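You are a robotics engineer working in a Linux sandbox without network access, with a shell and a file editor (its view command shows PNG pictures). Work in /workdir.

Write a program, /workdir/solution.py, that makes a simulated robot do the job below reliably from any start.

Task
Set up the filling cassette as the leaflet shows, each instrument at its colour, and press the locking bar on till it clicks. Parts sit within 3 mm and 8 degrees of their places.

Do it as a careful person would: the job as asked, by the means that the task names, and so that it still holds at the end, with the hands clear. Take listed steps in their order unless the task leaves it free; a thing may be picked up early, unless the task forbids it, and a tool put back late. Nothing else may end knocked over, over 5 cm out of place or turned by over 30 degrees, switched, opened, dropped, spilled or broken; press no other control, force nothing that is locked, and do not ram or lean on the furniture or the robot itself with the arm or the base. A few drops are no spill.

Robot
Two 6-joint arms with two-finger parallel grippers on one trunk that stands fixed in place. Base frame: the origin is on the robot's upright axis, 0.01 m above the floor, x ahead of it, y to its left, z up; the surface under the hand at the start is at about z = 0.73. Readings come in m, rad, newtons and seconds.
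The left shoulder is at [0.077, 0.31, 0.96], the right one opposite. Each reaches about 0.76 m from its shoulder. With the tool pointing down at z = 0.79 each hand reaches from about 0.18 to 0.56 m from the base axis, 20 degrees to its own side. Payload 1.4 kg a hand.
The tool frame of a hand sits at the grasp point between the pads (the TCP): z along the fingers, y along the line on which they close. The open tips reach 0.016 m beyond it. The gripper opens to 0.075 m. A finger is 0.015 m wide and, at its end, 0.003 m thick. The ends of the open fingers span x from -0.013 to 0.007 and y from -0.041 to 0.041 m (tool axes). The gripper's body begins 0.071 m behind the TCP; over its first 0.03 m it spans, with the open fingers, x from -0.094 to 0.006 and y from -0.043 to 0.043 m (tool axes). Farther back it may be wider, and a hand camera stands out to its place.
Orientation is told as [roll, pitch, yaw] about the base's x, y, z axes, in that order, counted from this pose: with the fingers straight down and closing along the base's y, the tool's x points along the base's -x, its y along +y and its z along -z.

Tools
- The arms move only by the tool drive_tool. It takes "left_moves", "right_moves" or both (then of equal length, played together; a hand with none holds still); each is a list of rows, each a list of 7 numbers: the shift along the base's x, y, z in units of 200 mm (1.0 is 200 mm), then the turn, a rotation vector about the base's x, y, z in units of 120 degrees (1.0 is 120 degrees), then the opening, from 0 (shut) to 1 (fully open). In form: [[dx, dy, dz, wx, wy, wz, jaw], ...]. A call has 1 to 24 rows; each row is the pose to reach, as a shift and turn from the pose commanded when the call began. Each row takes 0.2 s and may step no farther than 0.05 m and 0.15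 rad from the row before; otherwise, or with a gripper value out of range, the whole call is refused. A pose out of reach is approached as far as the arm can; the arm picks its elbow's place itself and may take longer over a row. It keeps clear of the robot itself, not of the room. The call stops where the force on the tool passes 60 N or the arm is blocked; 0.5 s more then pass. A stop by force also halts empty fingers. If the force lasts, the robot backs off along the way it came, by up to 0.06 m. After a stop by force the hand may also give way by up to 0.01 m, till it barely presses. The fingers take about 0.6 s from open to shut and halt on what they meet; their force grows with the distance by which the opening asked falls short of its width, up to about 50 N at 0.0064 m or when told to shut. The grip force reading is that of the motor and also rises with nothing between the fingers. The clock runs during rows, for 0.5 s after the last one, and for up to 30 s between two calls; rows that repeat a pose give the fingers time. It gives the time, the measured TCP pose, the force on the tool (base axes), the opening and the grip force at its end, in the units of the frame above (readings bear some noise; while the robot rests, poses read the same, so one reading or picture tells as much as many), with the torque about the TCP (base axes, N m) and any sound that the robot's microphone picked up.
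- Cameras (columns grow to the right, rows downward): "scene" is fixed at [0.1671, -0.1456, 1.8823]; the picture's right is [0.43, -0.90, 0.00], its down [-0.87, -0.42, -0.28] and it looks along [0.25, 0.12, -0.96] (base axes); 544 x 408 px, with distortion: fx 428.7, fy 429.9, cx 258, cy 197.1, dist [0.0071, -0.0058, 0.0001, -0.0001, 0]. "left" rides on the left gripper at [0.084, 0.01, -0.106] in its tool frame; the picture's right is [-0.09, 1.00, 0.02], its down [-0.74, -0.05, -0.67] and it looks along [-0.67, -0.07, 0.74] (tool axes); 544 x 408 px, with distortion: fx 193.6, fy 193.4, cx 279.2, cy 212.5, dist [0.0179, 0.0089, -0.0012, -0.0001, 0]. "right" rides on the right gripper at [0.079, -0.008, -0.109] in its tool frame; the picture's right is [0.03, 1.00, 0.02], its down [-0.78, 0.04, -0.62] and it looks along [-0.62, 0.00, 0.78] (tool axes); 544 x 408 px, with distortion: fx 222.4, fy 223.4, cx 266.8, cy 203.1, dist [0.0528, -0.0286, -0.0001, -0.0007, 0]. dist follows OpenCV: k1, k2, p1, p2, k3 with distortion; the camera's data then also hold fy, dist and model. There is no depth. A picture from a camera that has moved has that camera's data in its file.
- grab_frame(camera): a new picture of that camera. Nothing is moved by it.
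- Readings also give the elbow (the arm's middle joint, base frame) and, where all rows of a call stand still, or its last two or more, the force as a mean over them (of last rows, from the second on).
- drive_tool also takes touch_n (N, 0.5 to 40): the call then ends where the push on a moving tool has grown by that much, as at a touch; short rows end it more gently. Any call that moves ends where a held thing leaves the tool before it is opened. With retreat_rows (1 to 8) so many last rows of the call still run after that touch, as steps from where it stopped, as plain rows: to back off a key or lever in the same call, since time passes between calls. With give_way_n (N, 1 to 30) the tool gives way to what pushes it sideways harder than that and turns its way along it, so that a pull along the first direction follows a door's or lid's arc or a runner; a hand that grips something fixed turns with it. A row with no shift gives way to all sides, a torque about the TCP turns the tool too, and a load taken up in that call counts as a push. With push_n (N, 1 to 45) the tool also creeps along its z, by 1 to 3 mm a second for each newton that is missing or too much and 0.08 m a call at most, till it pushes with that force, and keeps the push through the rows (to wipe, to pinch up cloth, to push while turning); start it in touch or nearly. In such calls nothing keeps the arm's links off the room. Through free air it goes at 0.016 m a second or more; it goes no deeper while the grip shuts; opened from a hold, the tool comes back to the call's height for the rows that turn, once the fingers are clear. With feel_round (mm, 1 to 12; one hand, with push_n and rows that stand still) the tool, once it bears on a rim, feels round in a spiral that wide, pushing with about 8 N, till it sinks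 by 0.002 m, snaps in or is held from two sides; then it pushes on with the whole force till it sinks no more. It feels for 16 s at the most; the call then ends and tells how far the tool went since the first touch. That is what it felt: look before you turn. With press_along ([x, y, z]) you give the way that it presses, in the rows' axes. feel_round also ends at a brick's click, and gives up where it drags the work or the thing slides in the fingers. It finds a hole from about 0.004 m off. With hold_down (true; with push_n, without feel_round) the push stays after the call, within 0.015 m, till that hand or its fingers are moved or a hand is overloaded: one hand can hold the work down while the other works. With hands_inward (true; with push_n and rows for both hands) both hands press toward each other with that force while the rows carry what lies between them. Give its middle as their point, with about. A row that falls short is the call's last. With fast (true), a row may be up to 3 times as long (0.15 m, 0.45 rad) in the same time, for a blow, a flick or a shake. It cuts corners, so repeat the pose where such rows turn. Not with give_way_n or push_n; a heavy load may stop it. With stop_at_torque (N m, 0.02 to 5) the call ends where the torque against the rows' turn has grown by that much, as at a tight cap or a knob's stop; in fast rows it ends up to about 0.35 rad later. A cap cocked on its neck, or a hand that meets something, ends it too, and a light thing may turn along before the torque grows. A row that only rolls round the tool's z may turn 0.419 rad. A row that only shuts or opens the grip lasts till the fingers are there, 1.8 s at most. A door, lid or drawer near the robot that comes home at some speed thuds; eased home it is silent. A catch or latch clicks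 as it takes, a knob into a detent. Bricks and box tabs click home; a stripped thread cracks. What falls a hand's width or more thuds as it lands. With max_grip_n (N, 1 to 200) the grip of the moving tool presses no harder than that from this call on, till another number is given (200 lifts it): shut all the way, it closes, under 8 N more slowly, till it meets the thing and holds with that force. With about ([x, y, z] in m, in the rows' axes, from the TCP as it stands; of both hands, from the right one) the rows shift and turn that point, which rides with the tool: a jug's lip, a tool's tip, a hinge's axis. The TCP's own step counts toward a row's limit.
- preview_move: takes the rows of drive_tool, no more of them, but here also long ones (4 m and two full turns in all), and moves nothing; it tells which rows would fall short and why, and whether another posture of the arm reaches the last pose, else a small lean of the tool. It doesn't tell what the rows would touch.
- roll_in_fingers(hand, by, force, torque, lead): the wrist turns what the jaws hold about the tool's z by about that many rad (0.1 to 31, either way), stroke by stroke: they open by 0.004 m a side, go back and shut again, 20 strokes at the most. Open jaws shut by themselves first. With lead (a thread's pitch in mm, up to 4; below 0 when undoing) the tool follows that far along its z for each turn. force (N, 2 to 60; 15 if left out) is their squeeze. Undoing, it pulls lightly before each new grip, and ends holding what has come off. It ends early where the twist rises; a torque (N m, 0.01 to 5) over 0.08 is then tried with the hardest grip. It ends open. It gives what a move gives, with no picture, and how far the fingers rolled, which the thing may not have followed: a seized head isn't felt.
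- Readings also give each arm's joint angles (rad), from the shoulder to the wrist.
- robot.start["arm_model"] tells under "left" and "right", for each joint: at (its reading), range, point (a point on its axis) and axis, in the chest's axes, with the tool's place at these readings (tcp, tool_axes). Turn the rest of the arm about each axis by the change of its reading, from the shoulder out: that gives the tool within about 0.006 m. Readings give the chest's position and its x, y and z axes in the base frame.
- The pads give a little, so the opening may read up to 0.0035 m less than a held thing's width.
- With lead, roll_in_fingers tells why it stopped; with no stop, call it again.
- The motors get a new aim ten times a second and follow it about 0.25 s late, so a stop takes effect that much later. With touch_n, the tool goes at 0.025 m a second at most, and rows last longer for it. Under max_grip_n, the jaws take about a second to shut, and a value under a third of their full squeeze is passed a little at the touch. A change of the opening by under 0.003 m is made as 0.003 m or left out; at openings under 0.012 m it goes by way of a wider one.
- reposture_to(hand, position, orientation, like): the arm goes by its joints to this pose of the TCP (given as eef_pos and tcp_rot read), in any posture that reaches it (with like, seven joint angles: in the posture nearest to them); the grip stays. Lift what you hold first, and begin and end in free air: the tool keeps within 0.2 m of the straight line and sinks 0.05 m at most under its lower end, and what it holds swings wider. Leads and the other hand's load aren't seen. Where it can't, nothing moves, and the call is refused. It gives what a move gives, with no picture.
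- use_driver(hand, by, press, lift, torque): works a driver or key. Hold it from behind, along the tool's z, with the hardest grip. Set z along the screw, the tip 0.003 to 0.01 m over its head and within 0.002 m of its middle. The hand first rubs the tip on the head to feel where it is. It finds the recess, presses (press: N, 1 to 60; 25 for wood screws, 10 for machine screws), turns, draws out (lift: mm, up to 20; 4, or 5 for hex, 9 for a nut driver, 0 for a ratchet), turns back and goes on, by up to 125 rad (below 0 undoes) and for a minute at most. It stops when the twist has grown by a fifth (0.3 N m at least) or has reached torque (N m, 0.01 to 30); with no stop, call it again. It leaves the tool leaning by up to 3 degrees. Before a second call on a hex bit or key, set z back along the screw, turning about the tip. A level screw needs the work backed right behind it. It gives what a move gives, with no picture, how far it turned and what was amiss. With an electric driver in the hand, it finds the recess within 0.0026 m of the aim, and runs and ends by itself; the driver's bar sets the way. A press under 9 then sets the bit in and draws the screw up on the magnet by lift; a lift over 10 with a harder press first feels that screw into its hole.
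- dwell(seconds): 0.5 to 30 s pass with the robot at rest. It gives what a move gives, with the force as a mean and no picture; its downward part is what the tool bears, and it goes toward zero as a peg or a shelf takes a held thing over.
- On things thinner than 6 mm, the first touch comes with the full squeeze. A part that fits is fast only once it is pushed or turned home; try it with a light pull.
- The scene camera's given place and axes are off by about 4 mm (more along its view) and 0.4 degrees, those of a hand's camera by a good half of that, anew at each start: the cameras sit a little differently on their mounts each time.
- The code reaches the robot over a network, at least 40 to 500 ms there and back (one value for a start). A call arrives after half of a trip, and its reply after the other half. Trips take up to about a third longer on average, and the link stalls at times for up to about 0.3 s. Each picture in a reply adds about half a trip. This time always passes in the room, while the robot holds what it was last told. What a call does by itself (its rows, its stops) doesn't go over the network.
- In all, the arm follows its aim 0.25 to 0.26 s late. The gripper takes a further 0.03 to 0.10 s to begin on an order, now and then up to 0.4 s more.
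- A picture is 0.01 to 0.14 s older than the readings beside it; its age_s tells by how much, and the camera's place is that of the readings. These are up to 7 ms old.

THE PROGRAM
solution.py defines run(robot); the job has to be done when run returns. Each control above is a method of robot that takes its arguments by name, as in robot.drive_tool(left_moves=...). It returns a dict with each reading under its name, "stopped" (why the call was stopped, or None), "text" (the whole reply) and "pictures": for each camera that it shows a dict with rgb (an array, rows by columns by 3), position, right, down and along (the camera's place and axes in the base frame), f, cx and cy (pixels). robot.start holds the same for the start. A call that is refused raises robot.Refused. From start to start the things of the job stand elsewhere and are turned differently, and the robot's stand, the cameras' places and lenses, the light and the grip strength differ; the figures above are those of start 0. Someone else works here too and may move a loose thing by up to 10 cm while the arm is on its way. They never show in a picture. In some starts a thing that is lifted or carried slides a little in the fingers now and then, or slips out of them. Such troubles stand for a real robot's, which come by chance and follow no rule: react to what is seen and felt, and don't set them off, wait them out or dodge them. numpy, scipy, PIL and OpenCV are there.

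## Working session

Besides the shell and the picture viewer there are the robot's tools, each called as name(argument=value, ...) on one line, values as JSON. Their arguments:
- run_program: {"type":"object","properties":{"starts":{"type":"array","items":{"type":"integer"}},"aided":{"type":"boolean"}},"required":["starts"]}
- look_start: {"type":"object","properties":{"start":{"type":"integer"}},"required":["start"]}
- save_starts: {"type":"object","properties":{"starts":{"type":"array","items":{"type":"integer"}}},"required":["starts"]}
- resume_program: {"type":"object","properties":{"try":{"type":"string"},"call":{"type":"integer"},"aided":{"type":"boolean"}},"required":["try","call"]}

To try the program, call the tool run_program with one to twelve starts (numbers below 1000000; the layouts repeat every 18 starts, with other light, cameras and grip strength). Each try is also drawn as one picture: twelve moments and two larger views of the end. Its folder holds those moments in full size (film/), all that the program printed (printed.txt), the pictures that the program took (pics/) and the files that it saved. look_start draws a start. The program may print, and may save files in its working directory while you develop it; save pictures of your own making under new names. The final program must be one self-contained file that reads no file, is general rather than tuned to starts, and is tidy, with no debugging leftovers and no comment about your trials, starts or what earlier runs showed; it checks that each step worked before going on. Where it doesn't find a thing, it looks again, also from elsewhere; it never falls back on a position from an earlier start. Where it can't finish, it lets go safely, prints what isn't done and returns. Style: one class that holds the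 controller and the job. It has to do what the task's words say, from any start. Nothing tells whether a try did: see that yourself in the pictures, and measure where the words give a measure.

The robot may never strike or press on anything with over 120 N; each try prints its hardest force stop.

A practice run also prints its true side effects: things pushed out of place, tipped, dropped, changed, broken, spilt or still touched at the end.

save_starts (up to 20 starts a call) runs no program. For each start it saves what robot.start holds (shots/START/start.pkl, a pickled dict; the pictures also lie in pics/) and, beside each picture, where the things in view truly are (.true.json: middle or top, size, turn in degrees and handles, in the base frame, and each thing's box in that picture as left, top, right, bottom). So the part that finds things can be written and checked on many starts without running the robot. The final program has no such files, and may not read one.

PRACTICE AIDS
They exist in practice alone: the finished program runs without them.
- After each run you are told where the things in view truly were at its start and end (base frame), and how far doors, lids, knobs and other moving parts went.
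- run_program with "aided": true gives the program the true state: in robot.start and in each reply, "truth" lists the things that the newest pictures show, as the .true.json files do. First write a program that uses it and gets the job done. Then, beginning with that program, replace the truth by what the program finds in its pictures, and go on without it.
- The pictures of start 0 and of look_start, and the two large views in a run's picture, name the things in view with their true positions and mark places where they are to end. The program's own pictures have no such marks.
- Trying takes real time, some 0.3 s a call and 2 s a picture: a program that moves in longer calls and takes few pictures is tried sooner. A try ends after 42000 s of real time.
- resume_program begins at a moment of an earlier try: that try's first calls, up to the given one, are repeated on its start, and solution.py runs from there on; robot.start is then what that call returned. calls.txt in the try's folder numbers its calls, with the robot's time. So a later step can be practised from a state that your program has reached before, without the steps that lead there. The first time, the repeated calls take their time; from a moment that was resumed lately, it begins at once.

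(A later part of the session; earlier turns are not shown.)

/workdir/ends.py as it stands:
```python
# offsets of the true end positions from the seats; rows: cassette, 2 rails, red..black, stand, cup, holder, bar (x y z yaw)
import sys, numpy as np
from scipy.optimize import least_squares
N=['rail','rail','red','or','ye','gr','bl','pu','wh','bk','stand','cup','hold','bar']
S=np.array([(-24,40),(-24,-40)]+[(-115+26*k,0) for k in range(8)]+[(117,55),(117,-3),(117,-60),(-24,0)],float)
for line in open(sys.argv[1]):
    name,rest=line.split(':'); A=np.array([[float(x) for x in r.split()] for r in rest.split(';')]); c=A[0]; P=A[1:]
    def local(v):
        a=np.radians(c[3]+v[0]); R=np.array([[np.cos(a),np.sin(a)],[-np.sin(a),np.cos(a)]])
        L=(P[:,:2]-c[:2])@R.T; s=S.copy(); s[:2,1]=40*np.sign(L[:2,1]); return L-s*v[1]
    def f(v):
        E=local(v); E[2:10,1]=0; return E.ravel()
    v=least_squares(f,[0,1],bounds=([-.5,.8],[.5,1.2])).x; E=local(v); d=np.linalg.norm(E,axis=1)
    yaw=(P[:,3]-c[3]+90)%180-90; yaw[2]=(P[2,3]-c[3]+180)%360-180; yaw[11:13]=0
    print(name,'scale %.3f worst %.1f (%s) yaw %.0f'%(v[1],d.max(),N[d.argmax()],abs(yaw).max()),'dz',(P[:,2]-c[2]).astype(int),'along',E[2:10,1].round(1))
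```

run_program(starts=[362,363,365,367,368,370,371,372,374,376,378,384])

```text
start 362: the program ran to its end; ended at 726 s after 454 calls; force stops 0; side effects: none; picture: runs/059_start362/film.png
truly, at the start (base frame, m): filling cassette middle [0.469, 0.002, 0.753], turned -80.0 degrees; silicone rail middle [0.466, -0.325, 0.752], turned 108.0 degrees; silicone rail middle [0.507, -0.329, 0.752], turned 116.0 degrees; red mirror middle [0.457, 0.268, 0.756], turned -103.0 degrees; orange explorer middle [0.475, 0.347, 0.756], turned -103.0 degrees; yellow pocket probe middle [0.446, 0.216, 0.756], turned -103.0 degrees; green excavator middle [0.487, 0.399, 0.756], turned -103.0 degrees; blue plugger middle [0.469, 0.321, 0.756], turned -103.0 degrees; purple burnisher middle [0.451, 0.242, 0.756], turned -103.0 degrees; white liner applicator middle [0.481, 0.372, 0.756], turned -103.0 degrees; black composite paddle middle [0.463, 0.294, 0.756], turned -103.0 degrees; red bur stand middle [0.563, -0.217, 0.761], turned -148.0 degrees; liner cup middle [0.566, -0.283, 0.756], turned 128.0 degrees; pellet holder middle [0.605, -0.368, 0.759], turned -99.0 degrees; locking bar middle [0.535, -0.305, 0.752], turned 111.0 degrees; cream fittings tray middle [0.52, -0.311, 0.742], turned -69.0 degrees
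truly, at the end (base frame, m): filling cassette middle [0.469, 0.002, 0.753], turned -80.0 degrees; silicone rail middle [0.429, 0.018, 0.752], turned 100.0 degrees; silicone rail middle [0.502, 0.03, 0.752], turned 100.0 degrees; red mirror middle [0.451, 0.108, 0.756], turned -80.0 degrees; orange explorer middle [0.455, 0.084, 0.756], turned -80.0 degrees; yellow pocket probe middle [0.46, 0.06, 0.756], turned -81.0 degrees; green excavator middle [0.463, 0.036, 0.756], turned -81.0 degrees; blue plugger middle [0.467, 0.012, 0.756], turned -80.0 degrees; purple burnisher middle [0.471, -0.011, 0.756], turned -80.0 degrees; white liner applicator middle [0.475, -0.035, 0.756], turned -80.0 degrees; black composite paddle middle [0.479, -0.059, 0.756], turned -81.0 degrees; red bur stand middle [0.537, -0.096, 0.76], turned -81.0 degrees; liner cup middle [0.485, -0.106, 0.755], turned -151.0 degrees; pellet holder middle [0.432, -0.114, 0.759], turned -20.0 degrees; locking bar middle [0.465, 0.024, 0.771], turned 99.0 degrees; cream fittings tray middle [0.52, -0.311, 0.742], turned -69.0 degrees
The cassette is set up, and the locking bar has clicked.

start 363: the program ran to its end; ended at 759 s after 490 calls; force stops 0; side effects: none; picture: runs/059_start363/film.png
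truly, at the start (base frame, m): filling cassette middle [0.394, -0.124, 0.752], turned -91.0 degrees; silicone rail middle [0.289, -0.443, 0.75], turned 96.0 degrees; silicone rail middle [0.339, -0.434, 0.75], turned 101.0 degrees; red mirror middle [0.373, 0.153, 0.755], turned -84.0 degrees; orange explorer middle [0.363, 0.245, 0.755], turned -84.0 degrees; yellow pocket probe middle [0.38, 0.094, 0.755], turned -84.0 degrees; green excavator middle [0.357, 0.305, 0.755], turned -84.0 degrees; blue plugger middle [0.367, 0.215, 0.755], turned -84.0 degrees; purple burnisher middle [0.377, 0.124, 0.755], turned -84.0 degrees; white liner applicator middle [0.36, 0.275, 0.755], turned -84.0 degrees; black composite paddle middle [0.37, 0.184, 0.755], turned -84.0 degrees; red bur stand middle [0.438, -0.378, 0.76], turned 85.0 degrees; liner cup middle [0.429, -0.441, 0.754], turned 169.0 degrees; pellet holder middle [0.423, -0.504, 0.758], turned -104.0 degrees; locking bar middle [0.385, -0.448, 0.75], turned 92.0 degrees; cream fittings tray middle [0.371, -0.445, 0.739], turned -86.0 degrees
truly, at the end (base frame, m): filling cassette middle [0.394, -0.124, 0.752], turned -91.0 degrees; silicone rail middle [0.352, -0.098, 0.75], turned 89.0 degrees; silicone rail middle [0.436, -0.1, 0.75], turned 89.0 degrees; red mirror middle [0.396, -0.003, 0.755], turned -91.0 degrees; orange explorer middle [0.397, -0.03, 0.755], turned -91.0 degrees; yellow pocket probe middle [0.395, -0.058, 0.755], turned -91.0 degrees; green excavator middle [0.396, -0.086, 0.755], turned -91.0 degrees; blue plugger middle [0.395, -0.112, 0.755], turned -91.0 degrees; purple burnisher middle [0.394, -0.14, 0.755], turned -91.0 degrees; white liner applicator middle [0.394,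 -0.168, 0.755], turned -91.0 degrees; black composite paddle middle [0.392, -0.195, 0.755], turned -91.0 degrees; red bur stand middle [0.449, -0.248, 0.76], turned -91.0 degrees; liner cup middle [0.389, -0.247, 0.754], turned -118.0 degrees; pellet holder middle [0.328, -0.245, 0.758], turned -31.0 degrees; locking bar middle [0.394, -0.099, 0.772], turned 89.0 degrees; cream fittings tray middle [0.371, -0.445, 0.739], turned -86.0 degrees
The cassette is set up, and the locking bar has clicked.

start 365: the program ran to its end; ended at 1120 s after 528 calls; force stops 0; side effects: none; picture: runs/059_start365/film.png
truly, at the start (base frame, m): filling cassette middle [0.414, 0.006, 0.761], turned -87.0 degrees; silicone rail middle [0.347, -0.31, 0.759], turned 95.0 degrees; silicone rail middle [0.394, -0.318, 0.759], turned -80.0 degrees; red mirror middle [0.45, 0.264, 0.765], turned -89.0 degrees; orange explorer middle [0.448, 0.354, 0.765], turned -89.0 degrees; yellow pocket probe middle [0.452, 0.204, 0.765], turned -89.0 degrees; green excavator middle [0.447, 0.413, 0.765], turned -89.0 degrees; blue plugger middle [0.451, 0.234, 0.765], turned -89.0 degrees; purple burnisher middle [0.449, 0.324, 0.765], turned -89.0 degrees; white liner applicator middle [0.448, 0.383, 0.765], turned -89.0 degrees; black composite paddle middle [0.45, 0.293, 0.765], turned -89.0 degrees; red bur stand middle [0.513, -0.244, 0.769], turned -58.0 degrees; liner cup middle [0.516, -0.322, 0.763], turned 93.0 degrees; pellet holder middle [0.534, -0.367, 0.767], turned 61.0 degrees; locking bar middle [0.465, -0.305, 0.757], turned 92.0 degrees; cream fittings tray middle [0.445, -0.309, 0.748], turned -84.0 degrees
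truly, at the end (base frame, m): filling cassette middle [0.414, 0.006, 0.761], turned -87.0 degrees; silicone rail middle [0.371, 0.029, 0.759], turned 93.0 degrees; silicone rail middle [0.453, 0.033, 0.759], turned -87.0 degrees; red mirror middle [0.408, 0.125, 0.764], turned -87.0 degrees; orange explorer middle [0.41, 0.098, 0.764], turned -87.0 degrees; yellow pocket probe middle [0.41, 0.071, 0.764], turned -87.0 degrees; green excavator middle [0.412, 0.044, 0.764], turned -87.0 degrees; blue plugger middle [0.413, 0.018, 0.764], turned -87.0 degrees; purple burnisher middle [0.413, -0.009, 0.764], turned -87.0 degrees; white liner applicator middle [0.416, -0.036, 0.764], turned -87.0 degrees; black composite paddle middle [0.417, -0.062, 0.764], turned -87.0 degrees; red bur stand middle [0.476, -0.112, 0.769], turned 93.0 degrees; liner cup middle [0.417, -0.115, 0.764], turned 155.0 degrees; pellet holder middle [0.358, -0.117, 0.767], turned 123.0 degrees; locking bar middle [0.412, 0.031, 0.781], turned 93.0 degrees; cream fittings tray middle [0.445, -0.308, 0.748], turned -84.0 degrees
The cassette is set up, and the locking bar has clicked.

start 367: the program ran to its end; ended at 698 s after 430 calls; force stops 0; side effects: none; picture: runs/059_start367/film.png
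truly, at the start (base frame, m): filling cassette middle [0.358, 0.003, 0.761], turned -87.0 degrees; silicone rail middle [0.311, -0.283, 0.759], turned 91.0 degrees; silicone rail middle [0.355, -0.279, 0.759], turned 87.0 degrees; red mirror middle [0.393, 0.281, 0.764], turned -85.0 degrees; orange explorer middle [0.396, 0.253, 0.764], turned -85.0 degrees; yellow pocket probe middle [0.398, 0.225, 0.764], turned -85.0 degrees; green excavator middle [0.381, 0.421, 0.764], turned -85.0 degrees; blue plugger middle [0.388, 0.338, 0.764], turned -85.0 degrees; purple burnisher middle [0.386, 0.366, 0.764], turned -85.0 degrees; white liner applicator middle [0.383, 0.393, 0.764], turned -85.0 degrees; black composite paddle middle [0.391, 0.309, 0.764], turned -85.0 degrees; red bur stand middle [0.456, -0.222, 0.768], turned 116.0 degrees; liner cup middle [0.442, -0.269, 0.763], turned 9.0 degrees; pellet holder middle [0.446, -0.388, 0.767], turned -39.0 degrees; locking bar middle [0.382, -0.286, 0.759], turned -94.0 degrees; grey drying tray middle [0.389, 0.323, 0.757], turned -85.0 degrees
truly, at the end (base frame, m): filling cassette middle [0.358, 0.003, 0.761], turned -87.0 degrees; silicone rail middle [0.396, 0.028, 0.76], turned 93.0 degrees; silicone rail middle [0.317, 0.024, 0.76], turned 93.0 degrees; red mirror middle [0.351, 0.115, 0.764], turned -87.0 degrees; orange explorer middle [0.353, 0.09, 0.764], turned -87.0 degrees; yellow pocket probe middle [0.354, 0.065, 0.764], turned -87.0 degrees; green excavator middle [0.356, 0.04, 0.764], turned -87.0 degrees; blue plugger middle [0.357, 0.014, 0.764], turned -87.0 degrees; purple burnisher middle [0.358, -0.012, 0.764], turned -87.0 degrees; white liner applicator middle [0.36, -0.037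, 0.764], turned -87.0 degrees; black composite paddle middle [0.361, -0.062, 0.764], turned -87.0 degrees; red bur stand middle [0.417, -0.109, 0.768], turned -87.0 degrees; liner cup middle [0.36, -0.112, 0.764], turned 70.0 degrees; pellet holder middle [0.305, -0.114, 0.767], turned 37.0 degrees; locking bar middle [0.357, 0.026, 0.78], turned -87.0 degrees; cream fittings tray middle [0.385, -0.3, 0.749], turned -91.0 degrees
The cassette is set up, and the locking bar has clicked.

start 368: the program ran to its end; ended at 865 s after 479 calls; force stops 0; side effects: none; picture: runs/059_start368/film.png
truly, at the start (base frame, m): filling cassette middle [0.441, -0.083, 0.749], turned -84.0 degrees; silicone rail middle [0.374, -0.419, 0.747], turned -94.0 degrees; silicone rail middle [0.437, -0.398, 0.747], turned 82.0 degrees; red mirror middle [0.397, 0.192, 0.753], turned -79.0 degrees; orange explorer middle [0.38, 0.281, 0.753], turned -79.0 degrees; yellow pocket probe middle [0.41, 0.131, 0.753], turned -79.0 degrees; green excavator middle [0.368, 0.342, 0.753], turned -79.0 degrees; blue plugger middle [0.386, 0.251, 0.753], turned -79.0 degrees; purple burnisher middle [0.404, 0.162, 0.753], turned -79.0 degrees; white liner applicator middle [0.374, 0.311, 0.753], turned -79.0 degrees; black composite paddle middle [0.392, 0.221, 0.753], turned -79.0 degrees; red bur stand middle [0.53, -0.35, 0.757], turned 116.0 degrees; liner cup middle [0.519, -0.409, 0.751], turned -52.0 degrees; pellet holder middle [0.531, -0.476, 0.755], turned -56.0 degrees; locking bar middle [0.471, -0.411, 0.747], turned 84.0 degrees; grey drying tray middle [0.389, 0.236, 0.744], turned -79.0 degrees
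truly, at the end (base frame, m): filling cassette middle [0.441, -0.083, 0.749], turned -84.0 degrees; silicone rail middle [0.396, -0.062, 0.748], turned -84.0 degrees; silicone rail middle [0.48, -0.053, 0.748], turned 96.0 degrees; red mirror middle [0.427, 0.038, 0.753], turned -83.0 degrees; orange explorer middle [0.43, 0.011, 0.753], turned -83.0 degrees; yellow pocket probe middle [0.434, -0.017, 0.753], turned -84.0 degrees; green excavator middle [0.437, -0.044, 0.753], turned -83.0 degrees; blue plugger middle [0.44, -0.071, 0.753], turned -83.0 degrees; purple burnisher middle [0.442, -0.098, 0.753], turned -83.0 degrees; white liner applicator middle [0.446, -0.125, 0.753], turned -84.0 degrees; black composite paddle middle [0.449, -0.154, 0.753], turned -84.0 degrees; red bur stand middle [0.512, -0.2, 0.757], turned -84.0 degrees; liner cup middle [0.451, -0.206, 0.752], turned 28.0 degrees; pellet holder middle [0.392, -0.213, 0.756], turned 9.0 degrees; locking bar middle [0.438, -0.058, 0.769], turned 96.0 degrees; cream fittings tray middle [0.454, -0.409, 0.736], turned -96.0 degrees
The cassette is set up, and the locking bar has clicked.

start 370: the program ran to its end; ended at 925 s after 487 calls; force stops 0; side effects: none; picture: runs/059_start370/film.png
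truly, at the start (base frame, m): filling cassette middle [0.506, -0.07, 0.756], turned 155.0 degrees; silicone rail middle [0.428, -0.379, 0.754], turned 80.0 degrees; silicone rail middle [0.468, -0.395, 0.754], turned 83.0 degrees; red mirror middle [0.517, 0.193, 0.759], turned -87.0 degrees; orange explorer middle [0.512, 0.28, 0.759], turned -87.0 degrees; yellow pocket probe middle [0.521, 0.135, 0.759], turned -87.0 degrees; green excavator middle [0.509, 0.338, 0.759], turned -87.0 degrees; blue plugger middle [0.514, 0.251, 0.759], turned -87.0 degrees; purple burnisher middle [0.519, 0.165, 0.759], turned -87.0 degrees; white liner applicator middle [0.511, 0.308, 0.759], turned -87.0 degrees; black composite paddle middle [0.516, 0.221, 0.759], turned -87.0 degrees; red bur stand middle [0.571, -0.355, 0.763], turned -131.0 degrees; liner cup middle [0.569, -0.42, 0.758], turned 60.0 degrees; pellet holder middle [0.563, -0.521, 0.762], turned 31.0 degrees; locking bar middle [0.511, -0.407, 0.754], turned 87.0 degrees; cream fittings tray middle [0.496, -0.406, 0.744], turned -93.0 degrees
truly, at the end (base frame, m): filling cassette middle [0.506, -0.07, 0.756], turned 155.0 degrees; silicone rail middle [0.545, -0.044, 0.754], turned 155.0 degrees; silicone rail middle [0.511, -0.117, 0.754], turned 155.0 degrees; red mirror middle [0.611, -0.118, 0.759], turned 155.0 degrees; orange explorer middle [0.587, -0.106, 0.759], turned 155.0 degrees; yellow pocket probe middle [0.562, -0.097, 0.759], turned -25.0 degrees; green excavator middle [0.54, -0.086, 0.759], turned 155.0 degrees; blue plugger middle [0.517, -0.075, 0.759], turned 155.0 degrees; purple burnisher middle [0.493, -0.064, 0.759], turned 155.0 degrees; white liner applicator middle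 [0.468, -0.053, 0.759], turned 155.0 degrees; black composite paddle middle [0.445, -0.042, 0.759], turned 155.0 degrees; red bur stand middle [0.377, -0.07, 0.763], turned 154.0 degrees; liner cup middle [0.402, -0.018, 0.758], turned 78.0 degrees; pellet holder middle [0.426, 0.034, 0.762], turned 80.0 degrees; locking bar middle [0.528, -0.08, 0.775], turned 155.0 degrees; cream fittings tray middle [0.496, -0.406, 0.744], turned -93.0 degrees
The cassette is set up, and the locking bar has clicked.

start 371: the program ran to its end; ended at 855 s after 457 calls; force stops 0; side effects: none; picture: runs/059_start371/film.png
truly, at the start (base frame, m): filling cassette middle [0.479, -0.121, 0.749], turned 178.0 degrees; silicone rail middle [0.424, -0.468, 0.748], turned 92.0 degrees; silicone rail middle [0.478, -0.438, 0.748], turned 90.0 degrees; red mirror middle [0.495, 0.144, 0.752], turned -76.0 degrees; orange explorer middle [0.475, 0.226, 0.752], turned -76.0 degrees; yellow pocket probe middle [0.51, 0.09, 0.752], turned -76.0 degrees; green excavator middle [0.462, 0.28, 0.752], turned -76.0 degrees; blue plugger middle [0.482, 0.199, 0.752], turned -76.0 degrees; purple burnisher middle [0.503, 0.117, 0.752], turned -76.0 degrees; white liner applicator middle [0.469, 0.252, 0.752], turned -76.0 degrees; black composite paddle middle [0.489, 0.171, 0.752], turned -76.0 degrees; red bur stand middle [0.556, -0.377, 0.757], turned -91.0 degrees; liner cup middle [0.572, -0.449, 0.752], turned 16.0 degrees; pellet holder middle [0.552, -0.531, 0.755], turned 173.0 degrees; locking bar middle [0.51, -0.464, 0.748], turned 89.0 degrees
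truly, at the end (base frame, m): filling cassette middle [0.479, -0.121, 0.749], turned 178.0 degrees; silicone rail middle [0.501, -0.161, 0.748], turned 178.0 degrees; silicone rail middle [0.504, -0.083, 0.748], turned 178.0 degrees; red mirror middle [0.59, -0.125, 0.752], turned 178.0 degrees; orange explorer middle [0.565, -0.125, 0.752], turned 178.0 degrees; yellow pocket probe middle [0.54, -0.124, 0.752], turned -2.0 degrees; green excavator middle [0.515, -0.122, 0.752], turned 178.0 degrees; blue plugger middle [0.49, -0.122, 0.752], turned 178.0 degrees; purple burnisher middle [0.465, -0.121, 0.752], turned 178.0 degrees; white liner applicator middle [0.441, -0.12, 0.752], turned 178.0 degrees; black composite paddle middle [0.415, -0.117, 0.752], turned 178.0 degrees; red bur stand middle [0.364, -0.17, 0.756], turned -2.0 degrees; liner cup middle [0.368, -0.114, 0.752], turned 58.0 degrees; pellet holder middle [0.37, -0.059, 0.755], turned -131.0 degrees; locking bar middle [0.502, -0.122, 0.768], turned 178.0 degrees; cream fittings tray middle [0.498, -0.454, 0.738], turned -94.0 degrees
The cassette is set up, and the locking bar has clicked.

start 372: the program ran to its end; ended at 1093 s after 644 calls; force stops 0; side effects: none; picture: runs/059_start372/film.png
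truly, at the start (base frame, m): filling cassette middle [0.524, -0.044, 0.758], turned 11.0 degrees; silicone rail middle [0.473, -0.393, 0.757], turned -81.0 degrees; silicone rail middle [0.524, -0.37, 0.757], turned 84.0 degrees; red mirror middle [0.511, 0.163, 0.761], turned -94.0 degrees; orange explorer middle [0.518, 0.244, 0.761], turned -94.0 degrees; yellow pocket probe middle [0.507, 0.111, 0.761], turned -94.0 degrees; green excavator middle [0.522, 0.297, 0.761], turned -94.0 degrees; blue plugger middle [0.516, 0.217, 0.761], turned -94.0 degrees; purple burnisher middle [0.509, 0.137, 0.761], turned -94.0 degrees; white liner applicator middle [0.52, 0.27, 0.761], turned -94.0 degrees; black composite paddle middle [0.513, 0.19, 0.761], turned -94.0 degrees; red bur stand middle [0.613, -0.296, 0.765], turned -54.0 degrees; liner cup middle [0.62, -0.412, 0.761], turned -109.0 degrees; pellet holder middle [0.593, -0.477, 0.764], turned -145.0 degrees; locking bar middle [0.561, -0.371, 0.757], turned 87.0 degrees; grey drying tray middle [0.515, 0.204, 0.754], turned -94.0 degrees
truly, at the end (base frame, m): filling cassette middle [0.53, -0.041, 0.758], turned 11.0 degrees; silicone rail middle [0.515, -0.082, 0.756], turned 11.0 degrees; silicone rail middle [0.5, -0.009, 0.756], turned -169.0 degrees; red mirror middle [0.425, -0.062, 0.761], turned 11.0 degrees; orange explorer middle [0.449, -0.058, 0.761], turned -169.0 degrees; yellow pocket probe middle [0.472, -0.053, 0.761], turned -169.0 degrees; green excavator middle [0.495, -0.047, 0.761], turned -169.0 degrees; blue plugger middle [0.519, -0.042, 0.761], turned -169.0 degrees; purple burnisher middle [0.542, -0.038, 0.761], turned -169.0 degrees; white liner applicator middle [0.567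, -0.035, 0.761], turned -169.0 degrees; black composite paddle middle [0.589, -0.027, 0.761], turned -169.0 degrees; red bur stand middle [0.626, 0.03, 0.765], turned 11.0 degrees; liner cup middle [0.636, -0.023, 0.76], turned -82.0 degrees; pellet holder middle [0.647, -0.074, 0.763], turned -104.0 degrees; locking bar middle [0.508, -0.046, 0.775], turned -169.0 degrees; cream fittings tray middle [0.546, -0.382, 0.747], turned -93.0 degrees
The cassette is set up, and the locking bar has clicked.

start 374: the program ran to its end; ended at 1180 s after 592 calls; force stops 0; side effects: none; picture: runs/059_start374/film.png
truly, at the start (base frame, m): filling cassette middle [0.439, -0.115, 0.754], turned -84.0 degrees; silicone rail middle [0.39, -0.447, 0.752], turned -102.0 degrees; silicone rail middle [0.43, -0.435, 0.752], turned 77.0 degrees; red mirror middle [0.412, 0.15, 0.757], turned -82.0 degrees; orange explorer middle [0.4, 0.238, 0.757], turned -82.0 degrees; yellow pocket probe middle [0.421, 0.092, 0.757], turned -82.0 degrees; green excavator middle [0.404, 0.209, 0.757], turned 98.0 degrees; blue plugger middle [0.392, 0.296, 0.757], turned 98.0 degrees; purple burnisher middle [0.416, 0.121, 0.757], turned -82.0 degrees; white liner applicator middle [0.408, 0.179, 0.757], turned -82.0 degrees; black composite paddle middle [0.396, 0.267, 0.757], turned -82.0 degrees; red bur stand middle [0.529, -0.378, 0.761], turned 101.0 degrees; liner cup middle [0.524, -0.444, 0.756], turned 173.0 degrees; pellet holder middle [0.501, -0.53, 0.76], turned 8.0 degrees; locking bar middle [0.469, -0.452, 0.752], turned 80.0 degrees; grey drying tray middle [0.406, 0.194, 0.749], turned -82.0 degrees
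truly, at the end (base frame, m): filling cassette middle [0.439, -0.115, 0.754], turned -84.0 degrees; silicone rail middle [0.396, -0.095, 0.752], turned -84.0 degrees; silicone rail middle [0.477, -0.086, 0.752], turned 96.0 degrees; red mirror middle [0.426, 0.002, 0.757], turned -84.0 degrees; orange explorer middle [0.431, -0.024, 0.757], turned -84.0 degrees; yellow pocket probe middle [0.432, -0.051, 0.757], turned -83.0 degrees; green excavator middle [0.435, -0.077, 0.757], turned 96.0 degrees; blue plugger middle [0.438, -0.103, 0.757], turned 96.0 degrees; purple burnisher middle [0.441, -0.131, 0.757], turned -84.0 degrees; white liner applicator middle [0.445, -0.157, 0.757], turned -84.0 degrees; black composite paddle middle [0.447, -0.182, 0.757], turned -84.0 degrees; red bur stand middle [0.508, -0.227, 0.761], turned -84.0 degrees; liner cup middle [0.449, -0.233, 0.756], turned -104.0 degrees; pellet holder middle [0.392, -0.239, 0.76], turned 88.0 degrees; locking bar middle [0.437, -0.09, 0.773], turned 96.0 degrees; cream fittings tray middle [0.453, -0.449, 0.741], turned -100.0 degrees
The cassette is set up, and the locking bar has clicked.

start 376: the program ran to its end; ended at 827 s after 489 calls; force stops 0; side effects: none; picture: runs/059_start376/film.png
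truly, at the start (base frame, m): filling cassette middle [0.393, -0.106, 0.753], turned -88.0 degrees; silicone rail middle [0.305, -0.424, 0.751], turned 91.0 degrees; silicone rail middle [0.347, -0.399, 0.751], turned 93.0 degrees; red mirror middle [0.378, 0.154, 0.756], turned -91.0 degrees; orange explorer middle [0.382, 0.275, 0.756], turned 89.0 degrees; yellow pocket probe middle [0.377, 0.093, 0.756], turned -91.0 degrees; green excavator middle [0.382, 0.306, 0.756], turned -91.0 degrees; blue plugger middle [0.38, 0.215, 0.756], turned -91.0 degrees; purple burnisher middle [0.378, 0.123, 0.756], turned -91.0 degrees; white liner applicator middle [0.381, 0.246, 0.756], turned 89.0 degrees; black composite paddle middle [0.379, 0.183, 0.756], turned -91.0 degrees; red bur stand middle [0.441, -0.352, 0.76], turned 92.0 degrees; liner cup middle [0.458, -0.422, 0.755], turned -148.0 degrees; pellet holder middle [0.448, -0.476, 0.758], turned 180.0 degrees; locking bar middle [0.396, -0.434, 0.751], turned 94.0 degrees; grey drying tray middle [0.38, 0.199, 0.748], turned -91.0 degrees
truly, at the end (base frame, m): filling cassette middle [0.393, -0.106, 0.753], turned -88.0 degrees; silicone rail middle [0.35, -0.082, 0.751], turned 92.0 degrees; silicone rail middle [0.435, -0.079, 0.751], turned 92.0 degrees; red mirror middle [0.388, 0.016, 0.756], turned -88.0 degrees; orange explorer middle [0.389, -0.012, 0.756], turned 92.0 degrees; yellow pocket probe middle [0.392, -0.039, 0.756], turned -88.0 degrees; green excavator middle [0.391, -0.067, 0.756], turned -88.0 degrees; blue plugger middle [0.392, -0.094, 0.756], turned -88.0 degrees; purple burnisher middle [0.394, -0.121, 0.756], turned -88.0 degrees; white liner applicator middle [0.394,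 -0.149, 0.756], turned 92.0 degrees; black composite paddle middle [0.396, -0.176, 0.756], turned -88.0 degrees; red bur stand middle [0.455, -0.227, 0.761], turned -88.0 degrees; liner cup middle [0.394, -0.23, 0.755], turned -70.0 degrees; pellet holder middle [0.334, -0.232, 0.759], turned -102.0 degrees; locking bar middle [0.392, -0.081, 0.773], turned 92.0 degrees; cream fittings tray middle [0.388, -0.421, 0.739], turned -87.0 degrees
The cassette is set up, and the locking bar has clicked.

start 378: the program ran to its end; ended at 1143 s after 574 calls; force stops 0; side effects: none; picture: runs/059_start378/film.png
truly, at the start (base frame, m): filling cassette middle [0.468, -0.162, 0.749], turned 98.0 degrees; silicone rail middle [0.468, -0.479, 0.747], turned 89.0 degrees; silicone rail middle [0.501, -0.474, 0.747], turned 93.0 degrees; red mirror middle [0.487, 0.116, 0.752], turned -84.0 degrees; orange explorer middle [0.478, 0.206, 0.752], turned -84.0 degrees; yellow pocket probe middle [0.493, 0.056, 0.752], turned -84.0 degrees; green excavator middle [0.471, 0.266, 0.752], turned -84.0 degrees; blue plugger middle [0.481, 0.176, 0.752], turned -84.0 degrees; purple burnisher middle [0.49, 0.086, 0.752], turned -84.0 degrees; white liner applicator middle [0.475, 0.235, 0.752], turned -84.0 degrees; black composite paddle middle [0.484, 0.145, 0.752], turned -84.0 degrees; red bur stand middle [0.608, -0.372, 0.756], turned 10.0 degrees; liner cup middle [0.587, -0.458, 0.751], turned -168.0 degrees; pellet holder middle [0.626, -0.559, 0.754], turned -9.0 degrees; locking bar middle [0.546, -0.482, 0.747], turned 99.0 degrees; cream fittings tray middle [0.531, -0.472, 0.736], turned -87.0 degrees
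truly, at the end (base frame, m): filling cassette middle [0.468, -0.163, 0.749], turned 98.0 degrees; silicone rail middle [0.512, -0.182, 0.747], turned 98.0 degrees; silicone rail middle [0.43, -0.193, 0.747], turned 98.0 degrees; red mirror middle [0.485, -0.28, 0.752], turned 98.0 degrees; orange explorer middle [0.481, -0.254, 0.752], turned -82.0 degrees; yellow pocket probe middle [0.476, -0.228, 0.752], turned -82.0 degrees; green excavator middle [0.473, -0.2, 0.752], turned -82.0 degrees; blue plugger middle [0.469, -0.175, 0.752], turned -82.0 degrees; purple burnisher middle [0.465, -0.147, 0.752], turned -82.0 degrees; white liner applicator middle [0.463, -0.12, 0.752], turned -82.0 degrees; black composite paddle middle [0.458, -0.094, 0.752], turned -82.0 degrees; red bur stand middle [0.395, -0.05, 0.756], turned 98.0 degrees; liner cup middle [0.455, -0.042, 0.751], turned -71.0 degrees; pellet holder middle [0.514, -0.034, 0.755], turned 70.0 degrees; locking bar middle [0.471, -0.187, 0.768], turned 97.0 degrees; cream fittings tray middle [0.531, -0.472, 0.736], turned -87.0 degrees
The cassette is set up, and the locking bar has clicked.

start 384: the program ran to its end; ended at 805 s after 469 calls; force stops 0; side effects: none; picture: runs/059_start384/film.png
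truly, at the start (base frame, m): filling cassette middle [0.527, -0.026, 0.761], turned -83.0 degrees; silicone rail middle [0.463, -0.393, 0.759], turned 100.0 degrees; silicone rail middle [0.494, -0.381, 0.759], turned 98.0 degrees; red mirror middle [0.5, 0.244, 0.764], turned -92.0 degrees; orange explorer middle [0.504, 0.335, 0.764], turned -92.0 degrees; yellow pocket probe middle [0.498, 0.184, 0.764], turned -92.0 degrees; green excavator middle [0.506, 0.395, 0.764], turned -92.0 degrees; blue plugger middle [0.503, 0.305, 0.764], turned -92.0 degrees; purple burnisher middle [0.505, 0.364, 0.764], turned 88.0 degrees; white liner applicator middle [0.499, 0.214, 0.764], turned 88.0 degrees; black composite paddle middle [0.501, 0.274, 0.764], turned -92.0 degrees; red bur stand middle [0.582, -0.289, 0.768], turned 151.0 degrees; liner cup middle [0.591, -0.36, 0.763], turned -59.0 degrees; pellet holder middle [0.616, -0.434, 0.767], turned 88.0 degrees; locking bar middle [0.54, -0.352, 0.759], turned 103.0 degrees; cream fittings tray middle [0.525, -0.366, 0.748], turned -73.0 degrees
truly, at the end (base frame, m): filling cassette middle [0.527, -0.026, 0.761], turned -84.0 degrees; silicone rail middle [0.483, -0.006, 0.759], turned 96.0 degrees; silicone rail middle [0.566, 0.004, 0.759], turned 97.0 degrees; red mirror middle [0.512, 0.093, 0.764], turned -83.0 degrees; orange explorer middle [0.517, 0.067, 0.764], turned -83.0 degrees; yellow pocket probe middle [0.521, 0.04, 0.764], turned -83.0 degrees; green excavator middle [0.524, 0.013, 0.764], turned -83.0 degrees; blue plugger middle [0.526, -0.014, 0.764], turned -83.0 degrees; purple burnisher middle [0.529, -0.042, 0.764], turned 96.0 degrees; white liner applicator middle [0.533,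 -0.069, 0.764], turned 96.0 degrees; black composite paddle middle [0.536, -0.095, 0.764], turned -84.0 degrees; red bur stand middle [0.598, -0.14, 0.768], turned 96.0 degrees; liner cup middle [0.538, -0.148, 0.763], turned 8.0 degrees; pellet holder middle [0.48, -0.154, 0.767], turned 154.0 degrees; locking bar middle [0.525, -0.001, 0.78], turned 97.0 degrees; cream fittings tray middle [0.525, -0.366, 0.748], turned -73.0 degrees
The cassette is set up, and the locking bar has clicked.
```

```bash
cd /workdir && cat > e59.txt <<'E'
362: 469 2 753 -80;429 18 752 100;502 30 752 100;451 108 756 -80;455 84 756 -80;460 60 756 -81;463 36 756 -81;467 12 756 -80;471 -11 756 -80;475 -35 756 -80;479 -59 756 -81;537 -96 760 -81;485 -106 755 -151;432 -114 759 -20;465 24 771 99
363: 394 -124 752 -91;352 -98 750 89;436 -100 750 89;396 -3 755 -91;397 -30 755 -91;395 -58 755 -91;396 -86 755 -91;395 -112 755 -91;394 -140 755 -91;394 -168 755 -91;392 -195 755 -91;449 -248 760 -91;389 -247 754 -118;328 -245 758 -31;394 -99 772 89
365: 414 6 761 -87;371 29 759 93;453 33 759 -87;408 125 764 -87;410 98 764 -87;410 71 764 -87;412 44 764 -87;413 18 764 -87;413 -9 764 -87;416 -36 764 -87;417 -62 764 -87;476 -112 769 93;417 -115 764 155;358 -117 767 123;412 31 781 93
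367: 358 3 761 -87;396 28 760 93;317 24 760 93;351 115 764 -87;353 90 764 -87;354 65 764 -87;356 40 764 -87;357 14 764 -87;358 -12 764 -87;360 -37 764 -87;361 -62 764 -87;417 -109 768 -87;360 -112 764 70;305 -114 767 37;357 26 780 -87
368: 441 -83 749 -84;396 -62 748 -84;480 -53 748 96;427 38 753 -83;430 11 753 -83;434 -17 753 -84;437 -44 753 -83;440 -71 753 -83;442 -98 753 -83;446 -125 753 -84;449 -154 753 -84;512 -200 757 -84;451 -206 752 28;392 -213 756 9;438 -58 769 96
370: 506 -70 756 155;545 -44 754 155;511 -117 754 155;611 -118 759 155;587 -106 759 155;562 -97 759 -25;540 -86 759 155;517 -75 759 155;493 -64 759 155;468 -53 759 155;445 -42 759 155;377 -70 763 154;402 -18 758 78;426 34 762 80;528 -80 775 155
371: 479 -121 749 178;501 -161 748 178;504 -83 748 178;590 -125 752 178;565 -125 752 178;540 -124 752 -2;515 -122 752 178;490 -122 752 178;465 -121 752 178;441 -120 752 178;415 -117 752 178;364 -170 756 -2;368 -114 752 58;370 -59 755 -131;502 -122 768 178
372: 530 -41 758 11;515 -82 756 11;500 -9 756 -169;425 -62 761 11;449 -58 761 -169;472 -53 761 -169;495 -47 761 -169;519 -42 761 -169;542 -38 761 -169;567 -35 761 -169;589 -27 761 -169;626 30 765 11;636 -23 760 -82;647 -74 763 -104;508 -46 775 -169
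374: 439 -115 754 -84;396 -95 752 -84;477 -86 752 96;426 2 757 -84;431 -24 757 -84;432 -51 757 -83;435 -77 757 96;438 -103 757 96;441 -131 757 -84;445 -157 757 -84;447 -182 757 -84;508 -227 761 -84;449 -233 756 -104;392 -239 760 88;437 -90 773 96
376: 393 -106 753 -88;350 -82 751 92;435 -79 751 92;388 16 756 -88;389 -12 756 92;392 -39 756 -88;391 -67 756 -88;392 -94 756 -88;394 -121 756 -88;394 -149 756 92;396 -176 756 -88;455 -227 761 -88;394 -230 755 -70;334 -232 759 -102;392 -81 773 92
378: 468 -163 749 98;512 -182 747 98;430 -193 747 98;485 -280 752 98;481 -254 752 -82;476 -228 752 -82;473 -200 752 -82;469 -175 752 -82;465 -147 752 -82;463 -120 752 -82;458 -94 752 -82;395 -50 756 98;455 -42 751 -71;514 -34 755 70;471 -187 768 97
384: 527 -26 761 -84;483 -6 759 96;566 4 759 97;512 93 764 -83;517 67 764 -83;521 40 764 -83;524 13 764 -83;526 -14 764 -83;529 -42 764 96;533 -69 764 96;536 -95 764 -84;598 -140 768 96;538 -148 763 8;480 -154 767 154;525 -1 780 97
E
python ends.py e59.txt; cmp solution.py solution_v14.py && cmp solution.py runs/059_start372/solution.py && echo same
```

```text
362 scale 0.928 worst 0.8 (ye) yaw 1 dz [-1 -1  3  3  3  3  3  3  3  3  7  2  6 18] along [-0.1 -0.1  0.8 -0.2 -0.3 -0.2 -0.3 -0.3]
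363 scale 1.051 worst 1.5 (gr) yaw 0 dz [-2 -2  3  3  3  3  3  3  3  3  8  2  6 20] along [-0.5  1.1 -0.4  1.2  0.8  0.3  0.9 -0.5]
365 scale 1.031 worst 1.8 (pu) yaw 0 dz [-2 -2  3  3  3  3  3  3  3  3  8  3  6 20] along [-0.3  0.4 -0.9 -0.2 -0.4 -1.7 -0.  -0.3]
367 scale 0.979 worst 1.8 (red) yaw 0 dz [-1 -1  3  3  3  3  3  3  3  3  7  3  6 19] along [-1.8 -0.9 -1.1 -0.3 -0.5 -0.7  0.1 -0. ]
368 scale 1.058 worst 1.1 (wh) yaw 1 dz [-1 -1  4  4  4  4  4  4  4  4  8  3  7 20] along [-0.7 -0.7  0.2  0.3  0.3 -0.6  0.4  0.2]
370 scale 0.999 worst 1.9 (or) yaw 1 dz [-2 -2  3  3  3  3  3  3  3  3  7  2  6 19] along [-1.2 -1.9  0.6  0.  -0.2  0.1  0.8  0.6]
371 scale 0.961 worst 1.5 (bk) yaw 0 dz [-1 -1  3  3  3  3  3  3  3  3  7  3  6 19] along [-0.4  0.6  0.6 -0.4  0.6  0.6  0.5 -1.5]
372 scale 0.926 worst 2.6 (bk) yaw 0 dz [-2 -2  3  3  3  3  3  3  3  3  7  2  5 17] along [ 0.  -0.8 -0.4  1.   1.2  0.6 -1.4  2.1]
374 scale 1.017 worst 2.3 (or) yaw 1 dz [-2 -2  3  3  3  3  3  3  3  3  7  2  6 19] along [0.  2.1 0.1 0.2 0.3 0.2 1.3 0.5]
376 scale 1.057 worst 1.4 (ye) yaw 0 dz [-2 -2  3  3  3  3  3  3  3  3  8  2  6 20] along [-0.8 -0.8  1.3 -0.7 -0.6  0.5 -0.5  0.6]
378 scale 1.037 worst 1.8 (red) yaw 1 dz [-2 -2  3  3  3  3  3  3  3  3  7  2  6 19] along [-1.4 -0.9  0.7 -0.1  0.6  0.9 -0.7  0.8]
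384 scale 1.043 worst 1.6 (ye) yaw 1 dz [-2 -2  3  3  3  3  3  3  3  3  7  2  6 19] along [-1.4  0.6  1.5  1.4  0.4  0.2  1.1  1.1]
same
```

View /workdir/runs/059_start372/film.png

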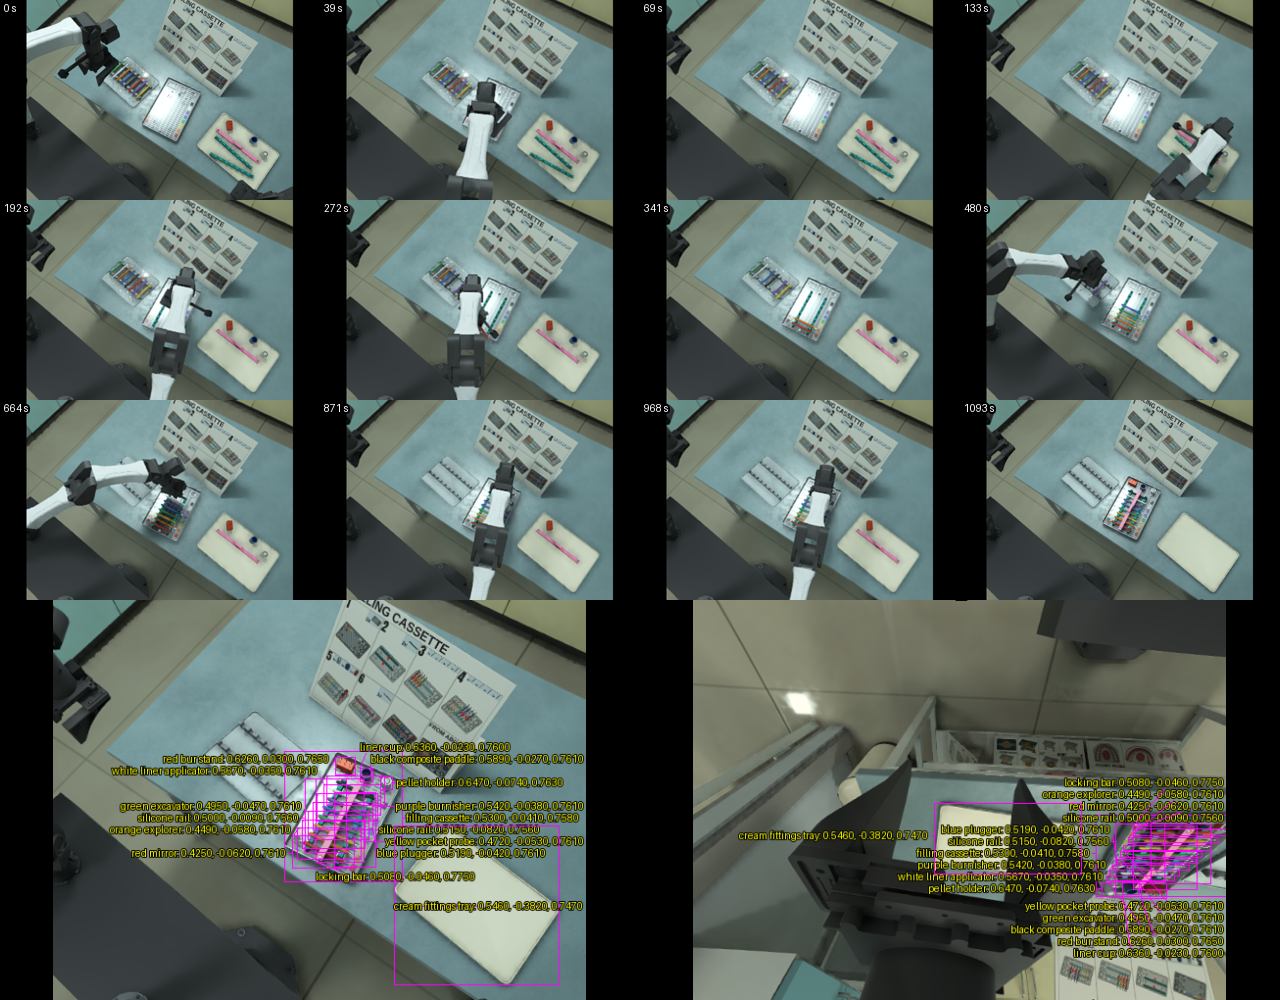

